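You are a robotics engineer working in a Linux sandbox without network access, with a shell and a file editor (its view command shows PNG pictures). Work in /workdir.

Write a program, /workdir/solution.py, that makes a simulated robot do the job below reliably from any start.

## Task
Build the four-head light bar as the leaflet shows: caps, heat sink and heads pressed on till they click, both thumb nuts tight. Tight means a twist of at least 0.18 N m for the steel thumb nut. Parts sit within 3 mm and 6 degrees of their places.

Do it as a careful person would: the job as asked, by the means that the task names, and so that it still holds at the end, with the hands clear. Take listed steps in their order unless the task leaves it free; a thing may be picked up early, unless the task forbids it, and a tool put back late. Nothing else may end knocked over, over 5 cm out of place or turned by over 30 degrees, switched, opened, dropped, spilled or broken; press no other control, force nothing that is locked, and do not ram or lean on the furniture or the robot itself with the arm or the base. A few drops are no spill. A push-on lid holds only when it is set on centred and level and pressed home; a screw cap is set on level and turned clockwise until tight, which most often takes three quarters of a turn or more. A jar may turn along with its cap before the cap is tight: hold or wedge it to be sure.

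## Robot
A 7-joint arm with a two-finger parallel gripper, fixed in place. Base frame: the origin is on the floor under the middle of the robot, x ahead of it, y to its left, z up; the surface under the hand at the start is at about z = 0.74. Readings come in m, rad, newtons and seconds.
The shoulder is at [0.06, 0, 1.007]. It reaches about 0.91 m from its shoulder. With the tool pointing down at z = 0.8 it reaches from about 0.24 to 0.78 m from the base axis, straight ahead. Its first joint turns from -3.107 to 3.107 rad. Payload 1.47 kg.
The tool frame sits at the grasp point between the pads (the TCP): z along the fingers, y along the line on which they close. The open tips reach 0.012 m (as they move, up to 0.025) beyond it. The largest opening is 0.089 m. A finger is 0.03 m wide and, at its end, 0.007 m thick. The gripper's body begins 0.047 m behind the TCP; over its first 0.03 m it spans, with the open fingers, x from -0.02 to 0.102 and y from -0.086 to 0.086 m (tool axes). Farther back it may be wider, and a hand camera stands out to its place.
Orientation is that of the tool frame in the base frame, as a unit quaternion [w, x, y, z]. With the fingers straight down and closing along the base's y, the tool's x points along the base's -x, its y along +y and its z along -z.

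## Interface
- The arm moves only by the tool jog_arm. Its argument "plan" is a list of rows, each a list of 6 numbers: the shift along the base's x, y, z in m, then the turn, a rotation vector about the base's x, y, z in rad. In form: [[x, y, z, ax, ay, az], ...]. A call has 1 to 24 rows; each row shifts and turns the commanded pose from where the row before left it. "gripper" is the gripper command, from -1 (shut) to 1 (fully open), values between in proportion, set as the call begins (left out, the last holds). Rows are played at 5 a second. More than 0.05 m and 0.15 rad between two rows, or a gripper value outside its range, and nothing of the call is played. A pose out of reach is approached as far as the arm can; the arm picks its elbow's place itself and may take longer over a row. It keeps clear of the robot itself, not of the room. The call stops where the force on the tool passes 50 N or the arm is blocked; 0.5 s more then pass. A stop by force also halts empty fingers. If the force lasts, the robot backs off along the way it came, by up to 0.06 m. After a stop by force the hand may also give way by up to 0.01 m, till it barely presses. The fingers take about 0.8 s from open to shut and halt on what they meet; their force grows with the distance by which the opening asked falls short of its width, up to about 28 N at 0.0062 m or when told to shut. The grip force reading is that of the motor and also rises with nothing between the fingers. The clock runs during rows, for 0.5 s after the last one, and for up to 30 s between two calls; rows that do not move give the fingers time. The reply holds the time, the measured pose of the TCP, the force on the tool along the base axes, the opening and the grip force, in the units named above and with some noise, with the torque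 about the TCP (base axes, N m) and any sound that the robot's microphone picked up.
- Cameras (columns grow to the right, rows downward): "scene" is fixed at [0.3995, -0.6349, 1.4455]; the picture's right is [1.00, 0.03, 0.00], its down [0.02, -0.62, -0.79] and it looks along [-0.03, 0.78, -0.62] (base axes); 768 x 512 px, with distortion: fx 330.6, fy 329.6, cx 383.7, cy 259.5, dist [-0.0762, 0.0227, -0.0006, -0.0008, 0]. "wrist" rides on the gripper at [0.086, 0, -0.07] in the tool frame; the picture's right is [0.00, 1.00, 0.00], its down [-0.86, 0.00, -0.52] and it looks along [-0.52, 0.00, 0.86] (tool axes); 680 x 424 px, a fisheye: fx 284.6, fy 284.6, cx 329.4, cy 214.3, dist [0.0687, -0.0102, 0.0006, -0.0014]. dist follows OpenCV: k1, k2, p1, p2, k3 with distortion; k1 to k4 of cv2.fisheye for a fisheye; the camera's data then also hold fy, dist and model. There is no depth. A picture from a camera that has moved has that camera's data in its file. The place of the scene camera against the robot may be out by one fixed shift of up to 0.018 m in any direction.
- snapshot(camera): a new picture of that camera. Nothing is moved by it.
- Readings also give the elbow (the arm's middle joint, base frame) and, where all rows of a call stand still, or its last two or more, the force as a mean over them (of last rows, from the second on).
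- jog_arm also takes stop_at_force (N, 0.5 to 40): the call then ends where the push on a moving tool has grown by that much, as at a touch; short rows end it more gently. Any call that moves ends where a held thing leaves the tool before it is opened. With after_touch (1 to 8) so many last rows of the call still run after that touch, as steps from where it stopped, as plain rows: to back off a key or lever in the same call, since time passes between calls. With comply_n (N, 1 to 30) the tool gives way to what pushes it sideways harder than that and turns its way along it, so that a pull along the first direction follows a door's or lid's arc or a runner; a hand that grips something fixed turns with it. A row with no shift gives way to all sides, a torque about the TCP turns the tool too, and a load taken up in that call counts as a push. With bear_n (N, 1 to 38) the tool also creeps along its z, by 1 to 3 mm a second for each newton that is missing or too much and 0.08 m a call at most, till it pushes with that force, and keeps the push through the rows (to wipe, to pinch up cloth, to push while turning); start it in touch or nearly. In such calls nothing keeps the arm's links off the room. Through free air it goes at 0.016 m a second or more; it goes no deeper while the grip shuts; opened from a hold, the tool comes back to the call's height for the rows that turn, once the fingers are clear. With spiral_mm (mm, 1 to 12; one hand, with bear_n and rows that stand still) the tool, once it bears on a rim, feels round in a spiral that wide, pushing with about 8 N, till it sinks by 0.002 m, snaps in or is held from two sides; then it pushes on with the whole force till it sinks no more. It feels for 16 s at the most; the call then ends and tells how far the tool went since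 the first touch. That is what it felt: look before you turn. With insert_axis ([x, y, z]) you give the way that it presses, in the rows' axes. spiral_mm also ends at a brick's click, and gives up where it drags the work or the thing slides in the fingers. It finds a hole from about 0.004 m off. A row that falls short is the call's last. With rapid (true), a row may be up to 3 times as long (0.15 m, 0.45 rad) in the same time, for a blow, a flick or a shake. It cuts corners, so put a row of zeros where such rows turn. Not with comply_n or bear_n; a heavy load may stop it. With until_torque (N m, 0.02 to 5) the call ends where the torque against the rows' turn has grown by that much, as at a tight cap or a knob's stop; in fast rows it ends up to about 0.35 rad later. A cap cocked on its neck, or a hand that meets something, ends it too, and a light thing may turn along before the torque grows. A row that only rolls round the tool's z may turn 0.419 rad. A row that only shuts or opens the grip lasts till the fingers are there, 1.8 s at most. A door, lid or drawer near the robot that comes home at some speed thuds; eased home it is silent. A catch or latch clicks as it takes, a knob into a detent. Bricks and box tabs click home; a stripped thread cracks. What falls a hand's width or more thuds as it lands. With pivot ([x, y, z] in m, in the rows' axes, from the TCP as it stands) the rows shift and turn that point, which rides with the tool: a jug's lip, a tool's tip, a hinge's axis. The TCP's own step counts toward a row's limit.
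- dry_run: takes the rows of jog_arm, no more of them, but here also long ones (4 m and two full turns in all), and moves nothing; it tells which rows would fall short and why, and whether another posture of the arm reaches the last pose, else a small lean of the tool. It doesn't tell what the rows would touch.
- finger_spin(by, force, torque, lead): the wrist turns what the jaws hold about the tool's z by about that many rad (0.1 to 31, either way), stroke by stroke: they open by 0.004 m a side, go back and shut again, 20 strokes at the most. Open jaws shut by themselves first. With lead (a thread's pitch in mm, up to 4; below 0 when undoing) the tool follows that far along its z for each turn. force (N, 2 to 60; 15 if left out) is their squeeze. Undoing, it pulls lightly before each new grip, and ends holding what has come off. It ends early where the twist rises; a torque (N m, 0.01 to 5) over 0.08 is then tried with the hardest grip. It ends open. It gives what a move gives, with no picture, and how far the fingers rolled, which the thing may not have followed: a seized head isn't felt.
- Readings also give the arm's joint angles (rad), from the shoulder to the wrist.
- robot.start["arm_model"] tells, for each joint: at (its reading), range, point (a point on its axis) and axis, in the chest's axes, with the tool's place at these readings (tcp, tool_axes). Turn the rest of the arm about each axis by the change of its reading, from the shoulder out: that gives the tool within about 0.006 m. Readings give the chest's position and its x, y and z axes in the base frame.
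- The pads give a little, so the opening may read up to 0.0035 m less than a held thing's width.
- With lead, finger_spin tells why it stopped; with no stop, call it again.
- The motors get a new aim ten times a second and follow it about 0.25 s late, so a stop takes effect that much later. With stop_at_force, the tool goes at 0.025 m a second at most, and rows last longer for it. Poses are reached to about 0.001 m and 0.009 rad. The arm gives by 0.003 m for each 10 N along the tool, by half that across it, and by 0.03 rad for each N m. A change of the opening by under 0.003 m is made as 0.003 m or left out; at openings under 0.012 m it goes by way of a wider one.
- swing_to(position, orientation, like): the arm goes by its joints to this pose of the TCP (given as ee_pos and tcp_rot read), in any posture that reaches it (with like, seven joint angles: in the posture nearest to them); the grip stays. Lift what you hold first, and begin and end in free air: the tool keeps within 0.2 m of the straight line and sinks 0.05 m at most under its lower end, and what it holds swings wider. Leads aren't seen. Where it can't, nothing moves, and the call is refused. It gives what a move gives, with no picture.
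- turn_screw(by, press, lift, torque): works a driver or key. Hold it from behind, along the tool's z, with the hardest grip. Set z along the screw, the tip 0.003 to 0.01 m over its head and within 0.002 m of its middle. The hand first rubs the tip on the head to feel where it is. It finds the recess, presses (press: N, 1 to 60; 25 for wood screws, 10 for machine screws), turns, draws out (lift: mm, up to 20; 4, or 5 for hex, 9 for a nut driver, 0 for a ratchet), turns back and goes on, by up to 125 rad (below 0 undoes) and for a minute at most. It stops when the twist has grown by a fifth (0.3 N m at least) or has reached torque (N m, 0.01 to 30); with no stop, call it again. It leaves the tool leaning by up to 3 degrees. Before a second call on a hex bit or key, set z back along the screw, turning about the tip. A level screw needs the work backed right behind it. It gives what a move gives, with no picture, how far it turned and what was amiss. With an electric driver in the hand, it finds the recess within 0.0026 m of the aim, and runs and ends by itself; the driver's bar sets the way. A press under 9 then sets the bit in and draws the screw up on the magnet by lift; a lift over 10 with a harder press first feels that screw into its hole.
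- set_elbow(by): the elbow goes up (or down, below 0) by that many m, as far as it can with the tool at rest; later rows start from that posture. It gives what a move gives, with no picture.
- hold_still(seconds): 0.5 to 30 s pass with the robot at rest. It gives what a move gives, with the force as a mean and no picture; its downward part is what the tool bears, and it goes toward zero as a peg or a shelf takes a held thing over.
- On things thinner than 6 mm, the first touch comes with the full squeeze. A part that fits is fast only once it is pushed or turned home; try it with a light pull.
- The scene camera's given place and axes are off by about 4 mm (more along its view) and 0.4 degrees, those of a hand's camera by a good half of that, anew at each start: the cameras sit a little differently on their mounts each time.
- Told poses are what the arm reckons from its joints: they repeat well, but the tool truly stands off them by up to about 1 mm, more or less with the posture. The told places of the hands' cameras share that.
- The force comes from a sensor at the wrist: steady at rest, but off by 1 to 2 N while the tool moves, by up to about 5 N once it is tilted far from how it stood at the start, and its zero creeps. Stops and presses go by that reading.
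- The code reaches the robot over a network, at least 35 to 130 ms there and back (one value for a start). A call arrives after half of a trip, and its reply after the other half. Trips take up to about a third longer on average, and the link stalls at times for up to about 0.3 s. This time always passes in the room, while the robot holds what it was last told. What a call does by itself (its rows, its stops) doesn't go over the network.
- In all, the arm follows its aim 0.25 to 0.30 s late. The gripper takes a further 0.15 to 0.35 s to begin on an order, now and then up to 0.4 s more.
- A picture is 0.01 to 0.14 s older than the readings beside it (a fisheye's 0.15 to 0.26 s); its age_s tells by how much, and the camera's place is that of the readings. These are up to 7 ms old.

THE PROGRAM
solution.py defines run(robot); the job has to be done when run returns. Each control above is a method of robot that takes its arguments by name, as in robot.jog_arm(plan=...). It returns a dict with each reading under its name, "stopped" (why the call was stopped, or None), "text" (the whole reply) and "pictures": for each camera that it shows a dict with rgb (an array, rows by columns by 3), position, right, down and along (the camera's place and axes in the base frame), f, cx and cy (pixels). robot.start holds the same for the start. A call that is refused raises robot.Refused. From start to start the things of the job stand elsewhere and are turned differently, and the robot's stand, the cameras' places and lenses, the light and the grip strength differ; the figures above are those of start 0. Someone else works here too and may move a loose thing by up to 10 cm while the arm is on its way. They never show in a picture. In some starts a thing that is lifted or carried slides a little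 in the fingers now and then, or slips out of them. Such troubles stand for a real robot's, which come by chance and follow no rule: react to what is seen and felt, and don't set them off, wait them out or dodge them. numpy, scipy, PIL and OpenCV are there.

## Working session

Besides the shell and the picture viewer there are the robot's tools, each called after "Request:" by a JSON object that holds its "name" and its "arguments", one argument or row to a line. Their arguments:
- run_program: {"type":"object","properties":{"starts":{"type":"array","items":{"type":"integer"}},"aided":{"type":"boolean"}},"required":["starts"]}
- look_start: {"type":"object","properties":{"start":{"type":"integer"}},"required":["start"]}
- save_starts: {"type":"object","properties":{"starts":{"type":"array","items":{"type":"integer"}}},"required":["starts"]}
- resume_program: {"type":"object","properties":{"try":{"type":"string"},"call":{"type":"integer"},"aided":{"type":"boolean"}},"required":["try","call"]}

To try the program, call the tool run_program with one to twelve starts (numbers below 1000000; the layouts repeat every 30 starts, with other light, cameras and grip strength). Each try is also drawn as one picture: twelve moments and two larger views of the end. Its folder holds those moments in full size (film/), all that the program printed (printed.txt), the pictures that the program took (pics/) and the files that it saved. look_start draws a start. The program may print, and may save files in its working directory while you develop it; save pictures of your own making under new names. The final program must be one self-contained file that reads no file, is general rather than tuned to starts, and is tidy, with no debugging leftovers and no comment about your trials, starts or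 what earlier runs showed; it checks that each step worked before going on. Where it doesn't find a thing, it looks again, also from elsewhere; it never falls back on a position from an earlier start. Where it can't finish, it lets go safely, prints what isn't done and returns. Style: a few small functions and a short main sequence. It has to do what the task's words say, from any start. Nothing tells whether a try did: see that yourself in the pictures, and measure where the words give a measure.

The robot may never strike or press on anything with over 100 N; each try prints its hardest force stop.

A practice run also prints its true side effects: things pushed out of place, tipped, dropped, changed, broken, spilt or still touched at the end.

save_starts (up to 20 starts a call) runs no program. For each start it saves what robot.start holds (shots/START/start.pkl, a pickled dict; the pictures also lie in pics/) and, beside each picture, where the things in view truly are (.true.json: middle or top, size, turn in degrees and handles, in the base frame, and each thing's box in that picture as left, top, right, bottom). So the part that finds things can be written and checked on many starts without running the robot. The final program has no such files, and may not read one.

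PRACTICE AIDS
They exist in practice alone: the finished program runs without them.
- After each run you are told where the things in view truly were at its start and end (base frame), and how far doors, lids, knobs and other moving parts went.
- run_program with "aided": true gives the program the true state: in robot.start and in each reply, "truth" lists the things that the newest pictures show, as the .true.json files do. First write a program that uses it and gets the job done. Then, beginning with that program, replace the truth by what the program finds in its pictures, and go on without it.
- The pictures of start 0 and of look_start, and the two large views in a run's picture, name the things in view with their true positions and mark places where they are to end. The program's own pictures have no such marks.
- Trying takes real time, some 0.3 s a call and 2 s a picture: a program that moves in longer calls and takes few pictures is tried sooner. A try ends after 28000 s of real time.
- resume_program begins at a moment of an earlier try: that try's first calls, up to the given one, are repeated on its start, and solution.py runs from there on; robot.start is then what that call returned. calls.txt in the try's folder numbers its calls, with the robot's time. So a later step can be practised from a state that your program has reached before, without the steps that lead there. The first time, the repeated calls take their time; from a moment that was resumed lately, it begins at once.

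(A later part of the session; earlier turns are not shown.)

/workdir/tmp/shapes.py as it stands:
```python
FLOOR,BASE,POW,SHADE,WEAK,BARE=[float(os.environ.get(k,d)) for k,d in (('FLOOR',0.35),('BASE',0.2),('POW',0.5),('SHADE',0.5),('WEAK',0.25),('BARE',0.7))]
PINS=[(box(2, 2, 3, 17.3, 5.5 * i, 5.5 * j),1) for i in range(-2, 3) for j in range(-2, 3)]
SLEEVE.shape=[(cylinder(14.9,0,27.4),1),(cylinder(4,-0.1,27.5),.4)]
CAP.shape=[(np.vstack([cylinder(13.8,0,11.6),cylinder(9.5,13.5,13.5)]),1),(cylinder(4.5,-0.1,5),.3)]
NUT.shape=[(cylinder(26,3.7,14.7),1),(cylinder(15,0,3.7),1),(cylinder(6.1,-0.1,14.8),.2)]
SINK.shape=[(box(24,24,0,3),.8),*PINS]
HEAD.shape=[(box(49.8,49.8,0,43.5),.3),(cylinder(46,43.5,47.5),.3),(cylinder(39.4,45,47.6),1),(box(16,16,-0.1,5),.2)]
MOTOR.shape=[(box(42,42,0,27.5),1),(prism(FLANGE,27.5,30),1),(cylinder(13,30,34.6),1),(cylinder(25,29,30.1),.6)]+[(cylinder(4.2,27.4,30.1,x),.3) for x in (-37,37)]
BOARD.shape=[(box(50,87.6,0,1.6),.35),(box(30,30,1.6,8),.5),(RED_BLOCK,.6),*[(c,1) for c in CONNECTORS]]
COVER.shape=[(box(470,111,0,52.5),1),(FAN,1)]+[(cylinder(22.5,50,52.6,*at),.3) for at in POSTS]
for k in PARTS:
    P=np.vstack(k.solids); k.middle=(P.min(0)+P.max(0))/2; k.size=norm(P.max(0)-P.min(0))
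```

```bash
cd /workdir; cat src/h_work.py; cat tmp/dev.py
```

```text
# ---------------------------------------------------------------- getting about

def above_all(bench, T):
    """T, raised till the hand is over everything but the leaflet."""
    return shifted(T, max(0.0, bench.ceiling - apply(T, bench.body())[:, 2].min()) * UP)


def swing_room(bench, goal):
    """The hand's least headroom on a swing to the goal."""
    arm, relief, body = bench.arm, bench.relief(0.015), bench.body()
    end = arm.posture(goal)
    if end is None:
        raise Trouble("a place is out of reach")
    return min(relief.headroom(apply(arm.forward(joints)[0], body)) for joints in np.linspace(arm.joints, end, 25)[2:-2])


def lift_clear(bench):
    height = above_all(bench, bench.arm.tool)[2, 3] - bench.arm.tcp[2]
    if height > 0.003:
        bench.arm.rise(height)


def travel(bench, goal):
    """Bring the empty hand over the goal, by way of two nearer and higher places if something is between."""
    arm = bench.arm
    lift_clear(bench)
    over = above_all(bench, goal)
    if swing_room(bench, over) < 0.008:
        note("detour", swing_room(bench, over))  #DEV
        for bearing, distance, z, lean_x, lean_y, roll in [arm.polar(arm.tool), arm.polar(over)]:
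            arm.swing_to(arm.from_polar(bearing, min(distance, 0.5), z + 0.05, lean_x, lean_y, roll))
    arm.swing_to(over)


def check_grip(bench):
    if bench.arm.gap < (bench.held.grip.width - 4.5) * MM:
        thing = bench.carried
        note("slip", rel(bench, thing.pose))  #DEV
        bench.held, bench.lost_at = None, thing.middle
        raise Trouble(f"the {thing.kind.name} slipped out")


def carry(bench, goal):
    """Bring the held thing over the goal, low and without haste, so that a fall does it no harm."""
    stopped = bench.arm.through(low_path(bench, goal), 0.024)
    check_grip(bench)
    if stopped and apart(bench.arm.tcp, goal[:3, 3]) > 0.01:
        raise Trouble(f"the arm was stopped on its way: {stopped}")


def approach(arm, goal):
    """Go to a goal near by as exactly as the arm can, feeling for anything in the way. Tells if it got there."""
    if arm.line_to(goal, 0.01, stop_at_force=5):
        return arm.tcp[2] - goal[2, 3] < 0.0025
    for _ in range(2):
        if apart(arm.tcp, goal[:3, 3]) > 0.0004:
            arm.jog([0.6 * step_between(arm.tool, goal)])
    return True


# ---------------------------------------------------------------- looking round

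def locate_bar(arm, view):
    """The bar's pose, and close pictures of it that also show how the camera sits on the hand."""
    bar, share = spot_bar(view)
    for bearing in (0, 0.6, -0.6, 1.2, -1.2):
        if share < 0.5:
            arm.swing_to(arm.from_polar(bearing, 0.5, 1.2, 0, -0.5))
            bar, share = spot_bar(arm.look(MAX_GAP))
    if share < 0.5:
        raise Trouble("the bar is not to be seen")
    views = []
    for quarter in (0, 2, 1):
        arm.swing_to(arm.aimed_at(apply(bar, 0.06 * UP), yaw_of(bar) + quarter * TURN / 4, 0, 0.22))
        views.append(arm.look())
    bar, arm.mount = calibrate(views, bar, arm.mount)
    return bar, views


def viewpoint(arm, spot, distance=0.33):
    """A tool pose within reach from which the camera looks down on a spot of the bench."""
    bearing, out = arm.polar(pose(spot))[:2]
    bearing, out, *rest = arm.polar(arm.aimed_at(spot, bearing, np.clip(1.5 * (out - 0.35), 0.1, 0.5), distance))
    return arm.from_polar(bearing, np.clip(out, 0.32, 0.76), *rest)


def tour(bench):
    """Pictures of the whole bench, each time from slightly different places."""
    offset = (0, 0.05, -0.05)[bench.surveys % 3]
    bench.surveys += 1
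    views = []
    for y, way in ((-0.13, 1), (0.17, -1)):
        for x in way * np.linspace(-0.46, 0.46, 5):
            travel(bench, viewpoint(bench.arm, apply(bench.bar, (x + way * offset, y, 0))))
            views.append(bench.arm.look(MAX_GAP))
    return views


def take_stock(bench, views):
    """Find all loose things anew, and look again from elsewhere if one is missing."""
    scenery = [thing for thing in bench.loose if thing.kind in (LEAFLET, STRIP)]
    bench.loose = detect(views, bench.bar, bench.fitted + scenery) + scenery
    if len(bench.loose) < len(parts_left(bench)) + 2:
        note("short", stock(bench))  #DEV
        views = views + tour(bench)
        bench.loose = detect(views, bench.bar, bench.fitted + scenery) + scenery
    bench.outline = bench_outline(views, bench.bar)
    note("stock", stock(bench))  #DEV


# ---------------------------------------------------------------- handling

def take(bench, grasp):
    """Look at a thing from over it, go down and close the fingers on it."""
    arm, thing, grip = bench.arm, grasp.thing, grasp.grip
    note("take", thing.kind.name, rel(bench, thing.pose), "w", grip.width, "play", grip.play, "lean", grasp.lean, "skew", grasp.skew, "cost", grasp.cost)  #DEV
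    travel(bench, grasp.pose)
    seen, share = refit(thing, [arm.look(MAX_GAP)], thing.kind.reaches)
    note("hover", (seen.middle - thing.middle) / MM, wrap(yaw_of(seen.pose) - yaw_of(thing.pose)), share)  #DEV
    if share < 0.35:
        raise Trouble(f"the {thing.kind.name} is no longer where it was")
    thing.pose = seen.pose
    bench.failed.append(grasp.pose)
    arm.line_to(above_all(bench, grasp.pose), gap=min(grip.open_gap, MAX_GAP))
    arm.jog([STILL])
    if not approach(arm, grasp.pose):
        raise Trouble("something is in the hand's way")
    seen, share = refit(thing, [arm.look()], (4, 2, 2))
    note("close", arm.tool[:3, :3].T @ (seen.middle - thing.middle) / MM, wrap(yaw_of(seen.pose) - yaw_of(thing.pose)), share)  #DEV
    if share < 0.12 or share > 0.45 and apart(seen.middle, thing.middle) > 0.003:
        raise Trouble(f"the {thing.kind.name} is no longer where it was")
    arm.set_gap(0)
    if not -4.5 < arm.gap / MM - grip.width < 2.5:
        note("gap", arm.gap / MM)  #DEV
        arm.set_gap(min(grip.open_gap, MAX_GAP))
        raise Trouble(f"the fingers didn't get hold of the {thing.kind.name}")
    note("gripped", arm.gap / MM, apply(inverse(grasp.pose), arm.tcp) / MM)  #DEV
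    grasp.tool = grasp.tool @ pose(apply(inverse(grasp.pose), arm.tcp) * (1, 0, 1))
    bench.held = grasp
    bench.loose.remove(thing)
    bench.failed.pop()


def follow_slide(bench):
    """See how far the held thing has slid down in the fingers."""
    view, look = bench.arm.look(), bench.held.thing.kind.look
    check_grip(bench)
    taken = bench.arm.tool @ inverse(bench.held.tool)
    fits = [fit([view], look, shifted(taken, -depth * UP), [0, 0, 0.002, 0, 0, 0], (4, 2, 2))
            for depth in np.arange(0, 0.019, 0.003)]
    share, slide = max((share * (1.25 if T is fits[0][0] else 1), (taken - T)[2, 3]) for T, share in fits)
    note("slide", slide / MM, share)  #DEV
    bench.held.slide = slide if slide > 0.0015 and share > 0.25 else 0.0


def let_go(bench):
    """Open the fingers a little. Gives the thing that they held."""
    thing, grip = bench.carried, bench.held.grip
    bench.arm.set_gap(min((grip.width + 8) * MM, MAX_GAP))
    bench.held = None
    return thing


def put_down(bench):
    """Set the held thing down on a free part of the bench, or else where it came from."""
    arm, grasp = bench.arm, bench.held
    goal = parking(bench, grasp)
    goal = grasp.pose if goal is None else goal
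    note("park", rel(bench, goal @ inverse(grasp.tool)))  #DEV
    carry(bench, goal)
    if approach(arm, shifted(goal, 0.008 * UP)):
        arm.sink(0.014, 4)
    check_grip(bench)
    note("parked at", rel(bench, bench.carried.pose))  #DEV
    if arm.tcp[2] - goal[2, 3] > 0.018:
        bench.failed.append(goal)
        raise Trouble("something is in the way where a part was to be put down")
    let_go(bench)
    bench.loose.append(Thing(grasp.thing.kind, shifted(goal, (arm.tcp - goal[:3, 3]) * (1, 1, 0)) @ inverse(grasp.tool)))
    if grasp.turns_up:
        take_stock(bench, tour(bench))


def fetch(bench, kind):
    """Take a part of this kind so that it can be fitted, after moving it or its neighbours if need be."""
    for _ in range(6):
        things = [thing for thing in bench.loose if thing.kind.part is kind]
        if not things:
            raise Trouble(f"no {kind.name} is to be seen")
        grasp = fitting_grasp(bench, things)
        if grasp:
            return take(bench, grasp)
        grasp = parking_grasp(bench, things)
        if not grasp:
            break
        take(bench, grasp)
        put_down(bench)
    bench.failed.clear()
    raise Trouble(f"the hand can't get at the {kind.name}")


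# ---------------------------------------------------------------- fitting

def insert(bench, place):
    """Lower the held part into its guides, feeling round for them if it lands on their rim."""
    arm, grasp, clicks = bench.arm, bench.held, bench.arm.clicks
    seat = grasp.thing.kind.seat

    def over(clearance, twist=0.0):
        T = seat_pose(bench.bar, grasp, place, seat.rim + clearance + grasp.slide / MM)
        return T @ upright((0, 0, 0), twist) @ grasp.tool

    def foot():
        return (bench.carried.pose - bench.bar)[2, 3] / MM

    carry(bench, over(20))
    follow_slide(bench)
    for twist in (0, 0.015, -0.015):
        if approach(arm, over(3, twist)):
            arm.sink((foot() - seat.home + 3) * MM, 5)
        note("sunk", rel(bench, bench.carried.pose, place))  #DEV
        check_grip(bench)
        if foot() > seat.entered or grasp.slide and arm.clicks == clicks:
            arm.jog([STILL] * 3, bear_n=6, spiral_mm=4)
            note("spiral", rel(bench, bench.carried.pose, place))  #DEV
        if foot() > seat.entered:
            follow_slide(bench)
        if arm.clicks > clicks:
            return
        if foot() < seat.entered:
            if seat.clicks or foot() > seat.home + 1.5:
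                arm.sink((foot() - seat.home + 8) * MM, 19 if seat.clicks else 10, step=0.001)
                note("pushed", rel(bench, bench.carried.pose, place))  #DEV
            return
        arm.rise(max(0.004, (seat.rim + 4 - foot()) * MM), step=0.01)
    raise Trouble(f"the {grasp.thing.kind.name} doesn't go into its place")


def tighten(arm):
    """Screw the nut down. Tells if it got tight."""
    for _ in range(4):
        reply = arm.read(arm.robot.finger_spin(by=24, force=15, torque=0.3, lead=1))
        if "torque asked for" in (reply["stopped"] or ""):
            return True
    return False


def press_on(arm, thing, force):
    """Press on a fitted part with the finger tips. Gives how far it then stands proud."""
    gap, top = MM * np.array(thing.kind.seat.press)
    goal = pointing_down(apply(thing.pose, (top + tip_depth(gap)) * UP), yaw_of(arm.tool))
    arm.rise(goal[2, 3] + 0.016 - arm.tcp[2], step=0.015)
    arm.set_gap(gap)
    arm.line_to(shifted(goal, 0.014 * UP), 0.02)
    arm.sink(0.018 + force * 0.0003, force)
    return arm.tcp[2] - goal[2, 3]


def install(bench, kind):
    """Fetch a part, fit it at the nearest free place and check that it is home."""
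    arm, seat = bench.arm, kind.seat
    fetch(bench, kind)
    place = min(bench.free_places(kind), key=lambda p: apart(p, apply(inverse(bench.bar), arm.tcp) / MM))
    clicks = arm.clicks
    insert(bench, place)
    thing = Thing(kind, seat_pose(bench.bar, bench.held, place, seat.home - seat.thread))
    tight = tighten(arm) if seat.thread else True
    let_go(bench)
    proud = press_on(arm, thing, 32 if seat.clicks and arm.clicks == clicks else 4)
    note("proud", kind.name, proud / MM, "clicks", arm.clicks - clicks)  #DEV
    if abs(proud) > 0.0025 or not tight or seat.clicks and arm.clicks == clicks:
        bench.lost_at = thing.middle
        raise Trouble(f"the {kind.name} isn't home")
    bench.fitted.append(thing)


def recover(bench):
    """Put down what the hand holds, and look at the bench anew."""
    if bench.held:
        put_down(bench)
    if bench.lost_at is not None:
        look_round(bench, bench.lost_at)  #DEV
        bench.lost_at = None
    take_stock(bench, tour(bench))


def persist(bench, kind):
    for attempt in range(4):
        try:
            if attempt:
                recover(bench)
            return install(bench, kind)
        except Trouble as trouble:
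            print(f"A setback: {trouble}.")
            note("TROUBLE", trouble)  #DEV
    raise Trouble(f"a {kind.name} could not be fitted")


def parts_left(bench):
    return [kind for kind in PARTS for _ in bench.free_places(kind)]


def prepare(robot):
    arm = Arm(robot)
    bar, views = locate_bar(arm, arm.view(robot.start))
    bench = Bench(arm, [Thing(BAR, bar)])
    views += tour(bench)
    bench.fitted[0].pose, arm.mount = calibrate(views, bar, arm.mount)
    take_stock(bench, views)
    return bench


def withdraw(bench):
    """Let go of what the hand still holds, as low as it gets, and take the hand away."""
    if bench.held:
        try:
            put_down(bench)
        except Trouble:
            if bench.held:
                bench.arm.sink(0.15, 4, step=0.004)
                let_go(bench)
    lift_clear(bench)
    bench.arm.rise(0.04)


def run(robot):
    try:
        bench = prepare(robot)
    except Trouble as trouble:
        print(f"Nothing is done: {trouble}.")
        return
    try:
        for kind in parts_left(bench):
            checkpoint(bench)  #DEV
            persist(bench, kind)
        print("The light bar is built.")
    except Trouble as trouble:
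        print(f"Stopped: {trouble}. Not fitted:", ", ".join(kind.name for kind in parts_left(bench)))
    withdraw(bench)


# ================================================================ dev logging
import pickle, time, os, traceback
np.set_printoptions(suppress=True, linewidth=200)
DEV = dict(call=0, t=0.0, t0=time.time(), shots=[], bench=None, arm=None)
def kname(k): return k.name + (f"~{TIPPED.index(k)}" if k.upright else '')
KINDS = {kname(k): k for k in (*PARTS, *TIPPED, BAR, STRIP, LEAFLET)}
def look_round(bench, spot):
    spot = np.r_[spot[:2], BENCH_Z + 0.03]
    for dx, dy in ((0.1, 0), (0, 0.1), (-0.1, 0), (0, -0.1)):
        try:
            travel(bench, viewpoint(bench.arm, spot + bench.bar[:3, :3] @ (dx, dy, 0), 0.2)); bench.arm.look(MAX_GAP)
        except Trouble as t: note('look_round', t)
    note('truth', [(x['name'][-6:], np.round(apply(inverse(bench.bar), x['centre']) / MM).tolist(), x['tilt']) for x in (DEV['shots'][-1]['truth'] or []) if apart(x['centre'], spot) < 0.12 or x['tilt'] > 10])
def _fmt(a):
    if isinstance(a, np.ndarray): return str(a.round(2).tolist())
    if isinstance(a, (float, np.floating)): return f"{a:.3g}"
    return str(a)
def note(*a):
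    with open('log.txt', 'a') as f: f.write(f"#{DEV['call']} {DEV['t']:.0f}s/{time.time()-DEV['t0']:.0f} " + ' '.join(map(_fmt, a)) + '\n')
def rel(bench, T, place=(0, 0)):
    R = inverse(bench.bar) @ T
    return np.r_[R[:3, 3] / MM - (*place, 0), yaw_of(R), lean_of(R)]
def stock(bench):
    DEV['bench'] = bench
    return '; '.join(f"{kname(t.kind)} {np.round(apply(inverse(bench.bar), t.middle)[:2] / MM).astype(int).tolist()} {getattr(t, 'q', '')}" for t in bench.loose)
def freeze(bench):
    return dict(fitted=[(kname(t.kind), t.pose) for t in bench.fitted], loose=[(kname(t.kind), t.pose) for t in bench.loose], outline=bench.outline,
                mount=bench.arm.mount, surveys=bench.surveys, held=bench.held and (kname(bench.held.thing.kind), bench.held.tool))
def checkpoint(bench):
    DEV['bench'] = bench
    pickle.dump(freeze(bench), open(f"state_{DEV['call']}.pkl", 'wb'))
    note('=== checkpoint', len(bench.fitted) - 1)
def thaw(robot, path):
    st = pickle.load(open(path, 'rb')); arm = Arm(robot); arm.mount = st['mount']; arm.jog([STILL])
    return Bench(arm, [Thing(KINDS[n], T) for n, T in st['fitted']], [Thing(KINDS[n], T) for n, T in st['loose']], outline=st['outline'], surveys=st['surveys'])
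_KNOWN = {'stopped', 'text', 'time_s', 'ee_pos', 'tcp_rot', 'force', 'moment', 'finger_gap', 'grasp_force', 'joint angles', 'elbow', 'chest position', 'chest axes', 'pictures', 'truth', 'mean force', "joints allow a turn about the tool's z of"}
class Spy:
    def __init__(s, robot):
        s._r = robot; s.start = robot.start; s.Refused = robot.Refused
        pickle.dump({k: v for k, v in robot.start.items()}, open('start.pkl', 'wb'))
    def __getattr__(s, name):
        def call(**kw):
            try: r = getattr(s._r, name)(**kw)
            except s.Refused as e:
                DEV['call'] += 1; note('REFUSED', name, e); raise
            DEV['call'] += 1; DEV['t'] = r.get('time_s', DEV['t'])
            extra = {k: v for k, v in r.items() if k not in _KNOWN and not k.startswith('stopped in')}
            stop = (r.get('stopped') or '').split(';')[0].replace('the force on the tool changed by as much as was asked', 'touch')
            opts = {k: (round(v, 2) if isinstance(v, float) else v) for k, v in kw.items() if k not in ('plan', 'position', 'orientation', 'like', 'camera')}
            with open('calls.log', 'a') as f:
                f.write(f"#{DEV['call']} {DEV['t']} {name} {len(kw.get('plan', ''))} {np.sum(kw.get('plan', [[0]]), 0).round(4).tolist()} {opts} -> {r.get('ee_pos')} F{r.get('force')} M{r.get('moment')} g{r.get('finger_gap')} J{r.get('joint angles')} {stop} {extra}\n")
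            if 'heard' in extra or name == 'finger_spin' or (stop and 'touch' not in stop): note('  >', name, stop, extra)
            if name == 'snapshot':
                arm, bench = DEV['arm'], DEV['bench']
                DEV['shots'].append(dict(call=DEV['call'], tool=arm.tool, gap=arm.gap, mount=arm.mount, state=bench and freeze(bench), truth=r.get('truth'),
                                         pic={k: v for k, v in r['pictures']['wrist'].items() if k != 'rgb'}))
                pickle.dump(DEV['shots'], open('shots.pkl', 'wb'))
            return r
        return call
_arm_init = Arm.__init__
def _init(self, robot):
    DEV['arm'] = self; _arm_init(self, robot)
Arm.__init__ = _init
_run = run
def run(robot):
    global prepare
    if globals().get('RESUME'):
        DEV['call'] = int(RESUME.split('_')[-1][:-4]); prepare = lambda r: thaw(r, RESUME)
    try: _run(Spy(robot))
    except Exception:
        note(traceback.format_exc()); raise
    note('END')
```

```bash
cd /workdir; cat tmp/s13.py; echo ------; cat tmp/s11.py; echo ------; cat tmp/drops.py; echo ------; cat tmp/exp_drop.py; echo -----; cat tmp/lib.py; cat /tmp/bash_jobs.1000/eb6e10be7d60/stdout | tail -60 | cut -c1-220
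```

```text
exec(open('/workdir/tmp/lib.py').read()); exec(open('/workdir/tmp/drops.py').read()); exec(open('/workdir/tmp/shapes.py').read())
import time
from multiprocessing import Pool
D=drops(); TAG=os.environ.get('TAG','TOUR')
def one(job):
    run,kind=job; k=KINDS[kind]
    vs=span(run,TAG); v=vs[0]; bar=v.bar
    known=v.fitted+v.loose
    t=time.time()
    chart=Chart(bar,AREA,0.004); filled=chart.filled(vs,'part',0.007)>0.5
    spots=np.array([chart.place(r,c)[:3,3] for r,c in np.argwhere(filled)])
    outline=v.s['state']['outline']
    spots=spots[[cv2.pointPolygonTest(outline,(float(p[0]),float(p[1])),False)>0 for p in spots]]
    big=[x for x in known if x.kind in (BAR,COVER)]
    spots=spots[Relief(bar,solids_of([x for x in known if x not in big and x not in v.fitted and x.kind is not STRIP]),0.012).gaps(spots+0.001*UP)>0]
    onbig=Relief(bar,solids_of(big),0).gaps(spots+0.001*UP)<0
    spots=np.vstack([spots,spots[~onbig],spots[~onbig]])
    S=Search(vs,k,Relief(bar,solids_of(known)))
    res=S.results(spots,100000)
    peaks=[]
    for sc,T in res:
        m=apply(inverse(bar),apply(T,k.middle))/MM
        if all(apart(m,p)>15 for _,p,_ in peaks): peaks.append((sc,m,T))
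    mine=[d for d in D if d['run']==run and d['kind']==kind and d['last']<v.s['call']]
    others=[d for d in D if d['run']==run and d['kind']!=kind]
    def tag(m):
        for d in mine:
            if apart(m,d['at'])<12: return f"*{d['tilt']:.0f}"
        for d in others:
            if apart(m,d['at'])<30: return d['kind'][:3]
        return f"({m[0]:.0f},{m[1]:.0f},{m[2]:.0f})"
    miss=[f"{d['at'].astype(int).tolist()}t{d['tilt']:.0f}" for d in mine if all(apart(m,d['at'])>12 for _,m,_ in peaks[:6])]
    return f"{run[-3:]} {kind:9} n{len(spots)} {time.time()-t:.0f}s "+' '.join(f"{sc:.2f}{tag(m)}" for sc,m,_ in peaks[:5])+(' MISS '+' '.join(miss) if miss else '')
jobs=sorted({(d['run'],d['kind']) for d in D if d['kind'] in sys.argv[1].split(',')},key=lambda j:j[::-1])
with Pool(2) as p:
    for l in p.imap(one,jobs): print(l,flush=True)
------
exec(open('/workdir/tmp/lib.py').read()); exec(open('/workdir/tmp/drops.py').read()); exec(open('/workdir/tmp/shapes.py').read())
import time
from multiprocessing import Pool
def one(d):
    vs=between(d['run'],d['first'],d['last']); v=vs[0]; k=KINDS[d['kind']]
    P=apply(v.bar,d['at']*MM)
    known=v.fitted+[t for t in v.loose if t.kind is not LEAFLET]
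    t=time.time()
    S=Search(vs,k,Relief(v.bar,solids_of(known)))
    spots=P+np.array([(x,y,0) for x in range(-16,17,2) for y in range(-16,17,2)])*MM+(0.005,-0.004,0)
    res=S.results(spots,20000)
    sc,T=res[0]; tilt=math.degrees(math.acos(T[2,2]))
    other=next((s for s,U in res if (U[:3,2]@T[:3,2] if k is not SLEEVE else abs(U[:3,2]@T[:3,2]))<0.8),-1)
    err=(apply(T,k.middle)-P)/MM
    dt=abs(tilt-d['tilt']) if k is not SLEEVE else min(abs(tilt-d['tilt']),abs(180-tilt-d['tilt']))
    ok=norm(err)<4 and dt<15
    im=label(zoom(v,P,half=40 if k.size<0.05 else 80,k=4 if k.size<0.05 else 2,solids=[apply(T,s) for s,_ in k.shape[:4]]),f"{d['run'][-3:]} {d['tilt']:.0f} {tilt:.0f} {sc:.2f}")
    return ok,f"{'ok ' if ok else 'BAD'} {d['run'][-3:]} {d['kind']:10} z{d['at'][2]:4.0f} tilt {d['tilt']:4.0f}/{tilt:4.0f} err {norm(err):4.1f} sc {sc:.2f} alt {other:.2f} {time.time()-t:.0f}s",cv2.resize(im,(300,300))
D=sorted([d for d in drops() if len(sys.argv)<2 or d['kind'] in sys.argv[1].split(',')],key=lambda d:d['kind'])
with Pool(2) as p: out=p.map(one,D,chunksize=4)
for ok,l,_ in out: print(l)
print(sum(o[0] for o in out),len(out))
bad=[o[2] for o in out if not o[0]]
if bad: cv2.imwrite('tmp/l.png',grid(bad,5))
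------
import re
def drops():
    out=[]
    for d in sorted(glob.glob('/workdir/runs/018_*')):
        run=os.path.basename(d); seen=set()
        for l in open(d+'/log.txt'):
            m=re.search(r'DROP (.*?) \| (\d+) (\d+) \| (\[.*?\]) (\S+) (\S+)',l)
            if m and m[4] not in seen and eval(m[4])[2]>0:
                seen.add(m[4]); out.append(dict(run=run,kind=m[1],first=int(m[2]),last=int(m[3]),at=np.array(eval(m[4])),tilt=float(m[5]),yaw=float(m[6])))
    return out
def between(run,a,b): return [shot(run,s['call']) for s in shots(run) if a<s['call']<=b]
def span(run,tag):
    m=re.search(tag+r' (\d+) (\d+)',open(f'/workdir/runs/{run}/log.txt').read()); return between(run,int(m[1]),int(m[2]))
------

# ================================================================ data collection
def close_views(bench, spot):
    for dx, dy in ((0.07, 0.0), (-0.05, 0.06), (-0.05, -0.06)):
        try:
            travel(bench, viewpoint(bench.arm, spot + bench.bar[:3, :3] @ (dx, dy, 0), 0.2)); bench.arm.look(MAX_GAP)
        except Trouble as t: note('close_views', t)
def truth_near(bench, kind, spot):
    key = {'sleeve': 'sleeve', 'motor': 'motor', 'cap': 'cap', 'board': 'board', 'heat sink': 'sink', 'thumb nut': 'nut', 'head': 'head'}[kind.name]
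    c = [x for x in DEV['shots'][-1]['truth'] or [] if x['name'].endswith(key) and not any(t.kind is kind and apart(t.middle, x['centre']) < 0.008 for t in bench.things)]
    return min(c, key=lambda x: apart(x['centre'], spot), default=None)
def after_drop(bench, kind, spot):
    arm = bench.arm; bench.held = None
    arm.jog([STILL] * 5)
    travel(bench, viewpoint(arm, np.r_[spot[:2], BENCH_Z], 0.33)); arm.look(MAX_GAP)
    x = truth_near(bench, kind, spot)
    if not x: note('DROP lost', kind.name); return
    c = np.array(x['centre']); first = DEV['call']
    close_views(bench, c)
    note('DROP', kind.name, '|', first, DEV['call'], '|', np.round(apply(inverse(bench.bar), c) / MM), x['tilt'], x['yaw'])
    T = upright(c - kind.solids[0].mean(0), math.radians(x['yaw']))
    bench.loose.append(Thing(Kind('junk', [s for s in kind.solids], []), T))
def any_take(bench, kind):
    things = [t for t in bench.loose if t.kind is kind]
    g = fitting_grasp(bench, things)
    if not g:
        g = next((g for t in things for g in grasps(bench, t, t.kind.other_grips)), None)
    if not g: raise Trouble('no grasp')
    take(bench, g)
def drop_on_bar(bench, kind, rng):
    arm = bench.arm
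    any_take(bench, kind)
    place = np.array(kind.seat.places[rng.integers(len(kind.seat.places))], float)
    place += (rng.uniform(-30, 30), rng.uniform(-28, 28) if place[1] == 0 else -np.sign(place[1]) * rng.uniform(-12, 20))
    goal = seat_pose(bench.bar, bench.held, place, kind.seat.rim + 20) @ bench.held.tool
    path = low_path(bench, goal)
    arm.through(path, 0.024); check_grip(bench)
    spot = bench.carried.middle
    a = rng.uniform(0, TURN)
    arm.jog([[0.008 * math.cos(a), 0.008 * math.sin(a), 0, 0, 0, 0]] * 3, gap=min(MAX_GAP, (bench.held.grip.width + 10) * MM))
    after_drop(bench, kind, spot)
def tip_on_bench(bench, kind, rng, lean):
    arm = bench.arm
    any_take(bench, kind)
    spots = [p for p in free_spots(bench, bench.held.thing) if apart(p, arm.shoulder) > 0.52 and bench.inland(p) > 0.09 and abs(apply(inverse(bench.bar), p)[0]) > 0.36]
    spot = spots[0]
    bearing = arm.polar(pose(spot))[0]
    lift_clear(bench); arm.rise(0.05)
    high = max(arm.tcp[2], BENCH_Z + 0.2)
    arm.swing_to(pointing_down((*spot[:2], high), bearing, 0.3))
    arm.line_to(pointing_down((*spot[:2], high + 0.03 * (lean > 1.6)), bearing, lean))
    if lean < 1.6: arm.line_to(pointing_down((*spot[:2], BENCH_Z + 0.03 + 0.045 * lean), bearing, lean), stop_at_force=8)
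    arm.set_gap(MAX_GAP); arm.jog([STILL] * 3)
    arm.line_to(pointing_down((*spot[:2], high + 0.03), bearing, lean))
    arm.line_to(pointing_down((*spot[:2], high), bearing, 0.3))
    after_drop(bench, kind, spot)
def head_press(bench):
    arm = bench.arm
    g = fitting_grasp(bench, [t for t in bench.loose if t.kind is HEAD])
    if not g: return
    th = g.thing; travel(bench, g.pose)
    th.pose = refit(th, [arm.look(MAX_GAP)], HEAD.reaches)[0].pose
    for gap, force in ((0, 4), (0, 32), (0.028, 4), (0.028, 32), (0.038, 4)):
        goal = pointing_down(apply(th.pose, (0.05 + tip_depth(gap)) * UP), yaw_of(arm.tool))
        arm.line_to(shifted(goal, 0.02 * UP)); arm.set_gap(gap); arm.jog([STILL])
        arm.sink(0.03 + force * 0.0003, force)
        note('PRESS', gap, force, (arm.tcp - goal[:3, 3]) / MM, arm.gap / MM)
        arm.rise(0.015)
def _run(robot):
    n = int(os.getcwd().split('start')[-1].split('/')[0]) if 'start' in os.getcwd() else int(abs(robot.start['ee_pos'][0]) * 1e4)
    rng = np.random.default_rng(n); note('seed', n, os.getcwd())
    bench = prepare(robot); checkpoint(bench)
    B, T, F = 'bar', 'tip', 'fit'
    jobs = [[(B, SLEEVE), (B, SLEEVE), (B, SLEEVE), (B, MOTOR), (T, CAP, 1.3), (T, NUT, 1.5), (T, SINK, 1.4), (T, HEAD, 1.4), (T, NUT, 2.1)],
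            [(F, MOTOR), (B, BOARD), (B, CAP), (B, CAP), (B, CAP), (B, SINK), (T, MOTOR, 1.4), (T, HEAD, 2.1), (T, CAP, 2.1)],
            [(F, COVER), (B, NUT), (B, HEAD), (B, NUT), (B, HEAD), (B, HEAD), (T, SINK, 2.1), (T, BOARD, 2.0), (T, MOTOR, 2.1)]][n % 3]
    if n % 3 == 0:
        try: head_press(bench)
        except Trouble as t: note('TROUBLE', t)
    for job in jobs:
        try:
            if job[0] == F: install(bench, job[1])
            elif job[0] == B: drop_on_bar(bench, job[1], rng)
            else: tip_on_bench(bench, job[1], rng, job[2])
        except (Trouble, IndexError) as t:
            note('TROUBLE', job[0], job[1].name, t)
            if bench.held:
                try: put_down(bench)
                except Trouble:
                    if bench.held: let_go(bench)
        checkpoint(bench)
        if job is jobs[5]:
            first = DEV['call']
            for x, y in ((-0.2, -0.04), (-0.07, -0.04), (0.07, -0.04), (0.2, -0.04), (0.2, 0.08), (0.07, 0.08), (-0.07, 0.08), (-0.2, 0.08)):
                try: travel(bench, viewpoint(bench.arm, apply(bench.bar, (x, y, 0.05)), 0.22)); bench.arm.look(MAX_GAP)
                except Trouble as t: note('row', t)
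            note('ROW', first, DEV['call'])
    first = DEV['call']; tour(bench); note('TOUR', first, DEV['call'])
-----
import glob, pickle, json, sys, os
for _f in sorted(glob.glob('/workdir/src/[a-y]_*.py')): exec(compile(open(_f).read(),_f,'exec'))
def ld(f,cam='wrist'): return pickle.load(open(f,'rb'))['pictures'][cam]
NOM=np.eye(4); _a=np.array([-0.5172,0,0.8558]); NOM[:3]=np.c_[[0,1,0],np.cross(_a,[0,1,0]),_a,[0.086,0,-0.07]]
def draw(view,edges,T,zoom=3,crop=None,gamma=0.7):
    im=(255*(view.rgb[:,:,::-1]/255.)**gamma).astype(np.uint8)
    im=cv2.resize(im,None,fx=zoom,fy=zoom,interpolation=cv2.INTER_CUBIC)
    px=view.project(apply(T,edges.points)); m=edges.misses(T)
    for p,s,e in zip(px,edges.strength,m):
        cv2.circle(im,tuple(np.round(((p+0.5)*zoom-0.5)*8).astype(int)),8,(0,255,0) if s>0.3 and abs(e)<1 else (0,0,255),-1,shift=3)
    if crop is not None:
        c=((px.mean(0) if len(px) else np.array([340,212]))*zoom).astype(int); im=cv2.getRectSubPix(im,(crop,crop),(float(c[0]),float(c[1])))
    return im
def grid(ims,n):
    ims=list(ims)
    while len(ims)%n: ims.append(np.zeros_like(ims[0]))
    return np.vstack([np.hstack(ims[i:i+n]) for i in range(0,len(ims),n)])
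def load_views(path,mount=np.eye(4)):
    rec=pickle.load(open(path,'rb'))
    return rec,[View(r['pic'],mount,[apply(r['tool'],s) for s in fingers(FINGER_AS_SEEN,r["gap"])+PALM_AS_SEEN]) for r in rec]
def ortho(view,T,z,half=(55,55),ppm=5,gamma=0.7,step=10):
    """T-frame plane at height z(mm); x right, y up"""
    xs=np.arange(-half[0],half[0],1/ppm); ys=np.arange(half[1],-half[1],-1/ppm)
    X,Y=np.meshgrid(xs,ys); P=apply(T,np.stack([X,Y,0*X+z],-1)*MM)
    m=view.project(P).astype(np.float32)
    im=cv2.remap(view.rgb[:,:,::-1].copy(),m,None,cv2.INTER_CUBIC)
    im=(255*(im/255.)**gamma).astype(np.uint8)
    if step:
      for x in range(-500,501,step):
        for y in range(-500,501,step):
            if abs(x)<half[0] and abs(y)<half[1]:
                cv2.drawMarker(im,(int(round((x+half[0])*ppm)),int(round((half[1]-y)*ppm))),(255,0,255) if x and y else (0,255,255),0,5,1)
    return im
def zoom(view,P,half=60,k=5,gamma=0.7,solids=(),color=(0,255,255)):
    c=np.round(view.project(np.array(P))).astype(int)
    im=cv2.getRectSubPix(view.rgb[:,:,::-1].copy(),(2*half+1,2*half+1),(float(c[0]),float(c[1])))
    im=cv2.resize((255*(im/255.)**gamma).astype(np.uint8),None,fx=k,fy=k,interpolation=cv2.INTER_CUBIC)
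    for s in solids:
        px=view.outline(s)[1]; q=(px-c+half+0.5)*k-0.5
        cv2.polylines(im,[np.round(q*8).astype(np.int32)],True,color,1,cv2.LINE_AA,shift=3)
    return im
def load_rec(path):
    rec=pickle.load(open(path,'rb'))
    return rec,[View(r['pic'],r['mount'],[apply(r['tool'],s) for s in fingers(FINGER_AS_SEEN,r["gap"])+PALM_AS_SEEN]) for r in rec]
from PIL import Image
def kname(k): return k.name + (f"~{TIPPED.index(k)}" if k.upright else '')
KINDS={kname(k):k for k in (*PARTS,*TIPPED,BAR,STRIP,LEAFLET)}
def note(*a): pass
_shots={}
def shots(run):
    if run not in _shots: _shots[run]=pickle.load(open(f'/workdir/runs/{run}/shots.pkl','rb'))
    return _shots[run]
def shot(run,call,off=0):
    s=min(shots(run),key=lambda s:abs(s['call']-call))
    fs=sorted(glob.glob(f"/workdir/runs/{run}/pics/*_wrist.png"),key=lambda f:int(os.path.basename(f).split('_')[0])); f=fs[len(fs)-len(shots(run))+[x['call'] for x in shots(run)].index(s['call'])]
    pic=dict(s['pic'],rgb=np.array(Image.open(f).convert('RGB')))
    v=View(pic,s['mount'],[apply(s['tool'],x) for x in fingers(FINGER_AS_SEEN,s['gap'])+PALM_AS_SEEN]); v.s=s; v.tool=s['tool']
    st=s['state']
    if st:
        v.fitted=[Thing(KINDS[n],T) for n,T in st['fitted']]; v.loose=[Thing(KINDS[n],T) for n,T in st['loose'] if n in KINDS]; v.bar=v.fitted[0].pose
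        v.held=st['held'] and Thing(KINDS[st['held'][0]],s['tool']@inverse(st['held'][1]))
    return v
def label(im,t): cv2.putText(im,t,(4,16),0,0.5,(0,255,255),1,cv2.LINE_AA); return im
def held_shots(run): return [s['call'] for s in shots(run) if s['state'] and s['state']['held']]
127 board     n10662 36s 0.42(97,170,59) 0.40(114,170,58) 0.35(-19,78,75) 0.32(-90,77,73) 0.30(-174,170,58) MISS [0, -18, 50]t171
128 board     n9619 34s 0.73*0 0.24mot 0.20(115,41,115) 0.20(124,15,114) 0.17(77,13,116)
130 board     n12788 28s 0.43(105,203,63) 0.41(183,204,58) 0.41*15 0.31(148,205,59) 0.28mot
133 board     n11164 29s 0.39(-76,73,53) 0.37*0 0.31(-126,61,43) 0.27(-51,81,82) 0.25(164,182,59)
123 cap       n13383 27s 0.90*88 -0.03(-237,58,7) -0.06(-222,65,8) -0.10mot -0.11(240,166,62)
124 cap       n11108 29s 0.97*88 0.95*0 0.88(82,-43,46) 0.82*0
126 cap       n11110 30s 0.94*0
127 cap       n10662 26s 0.93*87 0.75*0 0.53*0 0.38*0
129 cap       n10352 30s 0.98*88 -0.02thu
130 cap       n12788 24s 0.95*0 0.87*146 0.80*0
132 cap       n10726 25s 0.88*88 0.07(8,-56,45)
133 cap       n11164 25s 0.78*0 0.55*180 0.44*88 MISS [173, -62, 6]t88
125 head      n7790 25s 0.76*25 0.66*27 0.48(110,17,121) 0.41(-85,0,121) 0.28(163,-26,120)
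128 head      n9619 26s 0.93(216,153,25) 0.86(104,27,115) MISS [107, -167, 25]t0
130 head      n12788 25s 0.47*90 0.21(-52,174,95) 0.20(19,169,99) 0.19(161,-31,70) 0.15(-90,197,77)
131 head      n11577 22s 0.89*180 0.61(-90,41,115) 0.53(53,99,24) 0.17(-79,25,120) 0.17mot
123 heat sink n13383 31s 0.67*180 0.51(21,155,86) 0.44(11,171,82) 0.40(4,154,82) 0.39(39,154,87)
124 heat sink n11108 43s 0.68*180 0.57(36,182,79) 0.57(22,166,82) 0.47(37,165,84) 0.31(-504,-70,16)
125 heat sink n7790 28s 0.57*90 0.37(-10,-10,120) 0.31(-544,-218,17) 0.31thu 0.30(-510,-225,21)
126 heat sink n11110 23s 0.67*180 0.51(87,169,83) 0.31(363,18,11) 0.26(194,15,96) 0.26(19,183,69)
127 heat sink n10662 26s 0.37(-6,135,82) 0.37*89 0.31(-66,92,67) 0.28(-122,88,64) 0.27mot
128 heat sink n9619 23s 0.52*90 0.32(224,147,21) 0.30(-434,-217,15) 0.30thu 0.29(95,30,108)
129 heat sink n10352 24s 0.48(15,133,88) 0.38(21,148,82) 0.36(1,148,83) 0.34(432,33,20) 0.28sle MISS [315, 130, 9]t0
130 heat sink n12788 24s 0.49(-9,166,86) 0.48(-4,183,84) 0.31mot 0.30boa 0.30mot MISS [28, -15, 52]t16
131 heat sink n11577 21s 0.36thu 0.35(-31,60,106) 0.34hea 0.33mot 0.30hea MISS [386, 42, 9]t0
132 heat sink n10726 25s 0.40*90 0.32mot 0.32(-65,95,57) 0.29(-188,185,66) 0.29(393,54,16)
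133 heat sink n11164 23s 0.49(-12,150,84) 0.47(-7,134,84) 0.37*57 0.31(-14,-9,55) 0.25(-218,87,68)
134 heat sink n7083 22s 0.64*180 0.34thu 0.32thu 0.23(-32,37,104) 0.23(585,-218,19)
123 motor     n13383 26s 0.57*90 0.41(547,-15,25) 0.37(564,-12,21) 0.29sle 0.23(131,103,74)
124 motor     n11108 28s 0.68*0 0.22(93,108,75) 0.21(45,111,70) 0.20(64,109,76) 0.17(119,112,74)
125 motor     n7790 21s 0.52*180 0.31hea 0.31hea 0.28hea 0.21thu
126 motor     n11110 24s 0.18(350,12,44) 0.17(363,22,23) 0.15(3,26,65) 0.14(-78,160,77) 0.13(222,-34,106) MISS [-16, -119, 18]t175
127 motor     n10662 26s 0.82*0 0.29(-41,83,75) 0.27(-15,86,90) 0.22(-85,82,74) 0.22(-110,84,72)
128 motor     n9619 22s 0.34*90 0.31(98,17,112) 0.25(217,151,24) 0.24(120,23,109) 0.20(85,27,114)
129 motor     n10352 28s 0.76*24 0.35(449,21,25) 0.21(-48,72,78) 0.21(8,173,76) 0.21(-122,61,66)
130 motor     n12788 24s 0.84*0 0.23(517,27,27) 0.18hea 0.17hea 0.17(-64,199,77)
131 motor     n11577 22s 0.54*180 0.29hea 0.29hea 0.26(-81,42,111) 0.14(43,100,17)
132 motor     n10726 25s 0.52*90 0.34(-7,84,76) 0.28(384,46,23) 0.28(14,73,79) 0.23(404,62,22)
123 sleeve    n13383 24s 0.80*0 0.72(-229,62,7) 0.67*90 0.63(547,-8,22) 0.51hea MISS [-154, 39, 47]t90
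126 sleeve    n11110 24s 0.87*90 0.87*0 0.83*0 0.52hea 0.43(42,156,63)
129 sleeve    n10352 23s 0.79*0 0.75*0 0.65mot 0.45(428,28,18) 0.45*90
132 sleeve    n10726 25s 0.88(-63,98,61) 0.87*0 0.52(-25,127,79) 0.46hea 0.41(378,54,14) MISS [-82, 5, 46]t90
123 thumb nut n13383 24s 0.56hea 0.50mot 0.49(44,159,84) 0.47(-4,154,81) 0.40(-178,-26,52) MISS [603, -148, 12]t90 [354, 287, 12]t90
125 thumb nut n7790 23s 0.82*29 0.44hea 0.42hea 0.35(-339,-38,7) 0.33hea MISS [204, -29, 97]t0
126 thumb nut n11110 23s 0.86*0 0.58hea 0.40(58,157,76) 0.39sle 0.37sle MISS [-547, -56, 12]t90
128 thumb nut n9619 22s 1.03*180 0.71*0 0.46hea 0.44(218,149,16) 0.42boa
129 thumb nut n10352 24s 0.47(436,23,13) 0.39sle 0.35mot 0.34sle 0.34(-15,119,87) MISS [480, 128, 13]t90
131 thumb nut n11577 21s 0.99*180 0.89*0 0.39hea 0.36mot 0.35(-95,36,103)
132 thumb nut n10726 24s 0.68*0 0.58mot 0.50(391,56,17) 0.49(400,36,17) 0.46(191,-26,97) MISS [441, -55, 11]t90
134 thumb nut n7083 23s 0.90*0 0.79*0 0.53hea 0.38(-3,-1,129)
```

```bash
cd /workdir; ls runs | tail -30; cat tmp/sumlog.py; grep -n "TROUBLE" -B14 runs/017_start107/log.txt | cut -c1-170 | head -60
```

```text
016_start74
016_start76
016_start81
016_start86
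016_start88
016_start89
017_start100
017_start102
017_start103
017_start105
017_start107
017_start91
017_start92
017_start93
017_start94
017_start96
017_start98
017_start99
018_start123
018_start124
018_start125
018_start126
018_start127
018_start128
018_start129
018_start130
018_start131
018_start132
018_start133
018_start134
import sys,re,glob
def show(d,only=None):
    print('=====',d)
    cur=''
    for l in open(d+'/log.txt'):
        l=l.strip()
        m=re.match(r'#(\d+) (\S+) +(.*)',l)
        if not m: print(l); continue
        c,t,r=m.groups()
        r=r.replace('-0.0,','0,').replace('0.0,','0,').replace(', ',',')
        if r.startswith('take'):
            if cur: print(cur)
            a=re.match(r'take (.*?) \[(.*?)\] w (\S+) play (\S+) lean (\S+) skew (\S+) cost (\S+)',r)
            cur=f"#{c} {a[1]}"+(f" w{a[3]}p{a[4]}l{float(a[5]):.1f}s{a[6]}" if float(a[7])>0.9 or abs(float(a[5]))>0.01 else '')
        elif r.startswith('hover'): cur+=' hov '+r.split()[-1][:4]
        elif r.startswith('close'): cur+=' cl '+r.split()[1].split(',')[0][1:]+'/'+r.split()[-1][:4]
        elif r.startswith('gripped'): cur+=' g'+r.split()[1]
        elif r.startswith('in hand'): p=r.split(); v=eval(p[2]); cur+=f' ih({v[0]:.1f},{v[2]:.1f},{float(p[3]):.2f})/{p[4][:4]}'
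        elif r.startswith('slide'): p=r.split(); cur+=f' sl{float(p[1]):.1f}/{p[2][:4]}'
        elif r.split()[0] in('slip','truth','gap'): cur+=' '+r
        elif r.startswith('short'): cur+=' SHORT'
        elif r.startswith('bar '): p=r.split(); v=eval(p[1]); cur+=f' b({v[0]:.1f},{v[1]:.1f})/{p[3][:4]}'
        elif r.split()[0] in('sunk','spiral','pushed'): v=eval(r.split()[1]); cur+=f' {r.split()[0][:2]}({v[0]:.1f},{v[1]:.1f},{v[2]:.1f})'
        elif r.startswith('proud'): cur+=' PR '+r.split()[-3][:5]+' c'+r.split()[-1]
        elif r.startswith('TROUBLE'): cur+=f' !!#{c} '+r[8:50]
        elif r.startswith('parked'): cur+=' parked'
        elif r.startswith('>') and 'heard' in r: cur+=' <'+re.search(r"'heard': '(.*?)'",r)[1]+'>'
        elif r.startswith('> finger_spin'): cur+=' spin'+re.search(r"rolled': ([-\d.]+)",r)[1][:4]
        elif r.startswith('REFUSED') or r.startswith('detour'): cur+=' '+r[:30]
    print(cur)
for a in sys.argv[2:]: show(f'runs/{sys.argv[1]}_start{a}')
154-#409 905s/2019   > finger_spin  {'fingers rolled': 18.85, 'strokes': 7}
155-#410 967s/2203   > finger_spin  {'fingers rolled': 15.708, 'strokes': 6}
156-#411 1002s/2305   > finger_spin the twist at the wrist rose to the torque asked for {'fingers rolled': 3.857, 'strokes': 4}
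157-#416 1009s/2315 proud thumb nut -0.132 clicks 0
158-#416 1009s/2315 === checkpoint 15
159-#416 1009s/2316 take head [313.56, -7.22, 0.0, 0.88, 0.0] w 50 play 7 lean 0 skew 0 cost 0.00297
160-#420 1014s/2326 hover [0.1, 0.01, 0.0] 0.00425 0.951
161-#425 1023s/2336 close [-1.08, 0.24, -0.0] -0.00969 0.658
162-#426 1024s/2338 gripped 50 [-0.14, 0.28, 0.19]
163-#429 1029s/2352 slide -1.04 0.533
164-#433 1034s/2374 sunk [0.05, 0.14, 100.4, 1.57, 0.0]
165-#434 1038s/2393 pushed [0.05, 0.7, 95.4, 1.57, 0.0]
166-#439 1048s/2415   > jog_arm  {'heard': 'snap'}
167-#439 1048s/2415 proud head -3.16 clicks 1
168:#439 1048s/2415 TROUBLE the head isn't home
--
173-#509 1112s/2566 stock head [356, -148] (0.72, 0.92); head [505, 38] (0.73, 0.89); head [443, -91] (0.78, 0.72); leaflet [73, 378] (0.51, 0.84); peg strip [-105, -105]
174-#509 1112s/2566 take head [356.21, -148.44, 0.0, 0.24, 0.0] w 50 play 7 lean 0 skew 0 cost 0.0467
175-#512 1120s/2575 hover [-0.39, -0.22, 0.0] -0.0024 0.946
176-#517 1128s/2586 close [-0.74, 0.51, 0.0] 0.0106 0.647
177-#518 1129s/2588 gripped 50 [0.17, 0.09, -0.31]
178-#521 1135s/2611 slide -0.988 0.725
179-#522 1136s/2621 sunk [1.75, -2.9, 124.11, 1.57, 0.01]
180-#523 1139s/2636 spiral [1.29, -17.76, 120.41, 1.57, 0.02]
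181-#525 1140s/2643 slide -0.644 0.505
182-#527 1142s/2657 sunk [1.71, -16.46, 121.62, 1.57, 0.02]
183-#528 1148s/2702   > jog_arm stopped in row 3: it sank and bears again, or is held from two sides {'the tool went since the first touch': [-0.0283, -0.0259, -0.0315]}
184-#528 1148s/2702 spiral [0.64, -49.04, 90.44, 1.58, 0.11]
185-#529 1150s/2712 pushed [1.03, -49.12, 90.23, 1.58, 0.1]
186-#534 1161s/2737 proud head -1.36 clicks 0
187:#534 1161s/2737 TROUBLE the head isn't home
188-#535 1162s/2743   > swing_to the held thing left the tool {}
189-#535 1162s/2743 look_round the arm was stopped on its way: the held thing left the tool; the commanded pose is now the measured one
190-#536 1163s/2750   > swing_to the force on the tool passed its limit at 50 N (the readings are from after the stop) {'stops so far': '1, the hardest at 50 N'}
191-#536 1163s/2750 look_round the arm was stopped on its way: the force on the tool passed its limit at 50 N (the readings are from after the stop); the commanded pose i
192-#542 1170s/2769 truth [('sleeve', [103.0, 37.0, 53.0], 0), ('sleeve', [104.0, -38.0, 53.0], 0), (' motor', [103.0, -0.0, 57.0], 0), ('ud cap', [104.0, -38.0, 76.0], 0
193-#572 1196s/2825 short head [505, 38] (0.75, 0.9); head [443, -91] (0.82, 0.81); leaflet [73, 378] (0.51, 0.84); peg strip [-105, -105] (0.69, 0.57)
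194-#602 1224s/2876 stock head [505, 38] (0.72, 0.92); head [443, -91] (0.77, 0.75); leaflet [73, 378] (0.51, 0.84); peg strip [-105, -105] (0.69, 0.57)
195-#602 1224s/2877 take head [504.63, 37.87, -0.0, 1.13, 0.0] w 50 play 7 lean 0.7 skew 0 cost 1.23
196-#605 1231s/2884 hover [-0.3, -0.02, 0.0] -4.76e-05 0.819
197:#608 1238s/2890 TROUBLE something is in the hand's way
--
205-#683 1325s/3026 parked at [321.05, -84.81, 0.08, 0.81, 0.01]
206-#684 1326s/3028 take head [319.96, -85.23, 0.0, 0.82, 0.0] w 50 play 7 lean 0 skew 0 cost 2.04e-05
207-#688 1331s/3034 hover [0.17, 0.17, 0.0] -0.00529 0.917
208-#695 1340s/3044 close [-1.36, 0.3, 0.01] -0.000837 0.669
209-#696 1342s/3046 gripped 50 [0.26, -0.02, 0.49]
210-#699 1348s/3062 slide -1.88 0.592
211-#700 1350s/3069 sunk [2.69, -2.74, 126.6, 1.57, 0.01]
212-#701 1352s/3077 spiral [2.85, -18.23, 122.4, 1.57, 0.01]
213-#703 1352s/3082 slide -0.892 0.469
214-#705 1354s/3092 sunk [3.02, -22.11, 121.94, 1.57, 0.04]
215-#706 1361s/3126   > jog_arm stopped in row 3: it sank and bears again, or is held from two sides {'the tool went since the first touch': [-0.0246, -0.0227, -0.031], '
216-#706 1361s/3126 spiral [2.96, -48.39, 91.41, 1.56, 0.12]
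217-#707 1363s/3135 pushed [2.98, -48.42, 91.1, 1.56, 0.12]
218-#712 1373s/3156 proud head -3.16 clicks 0
219:#712 1373s/3156 TROUBLE the head isn't home
```

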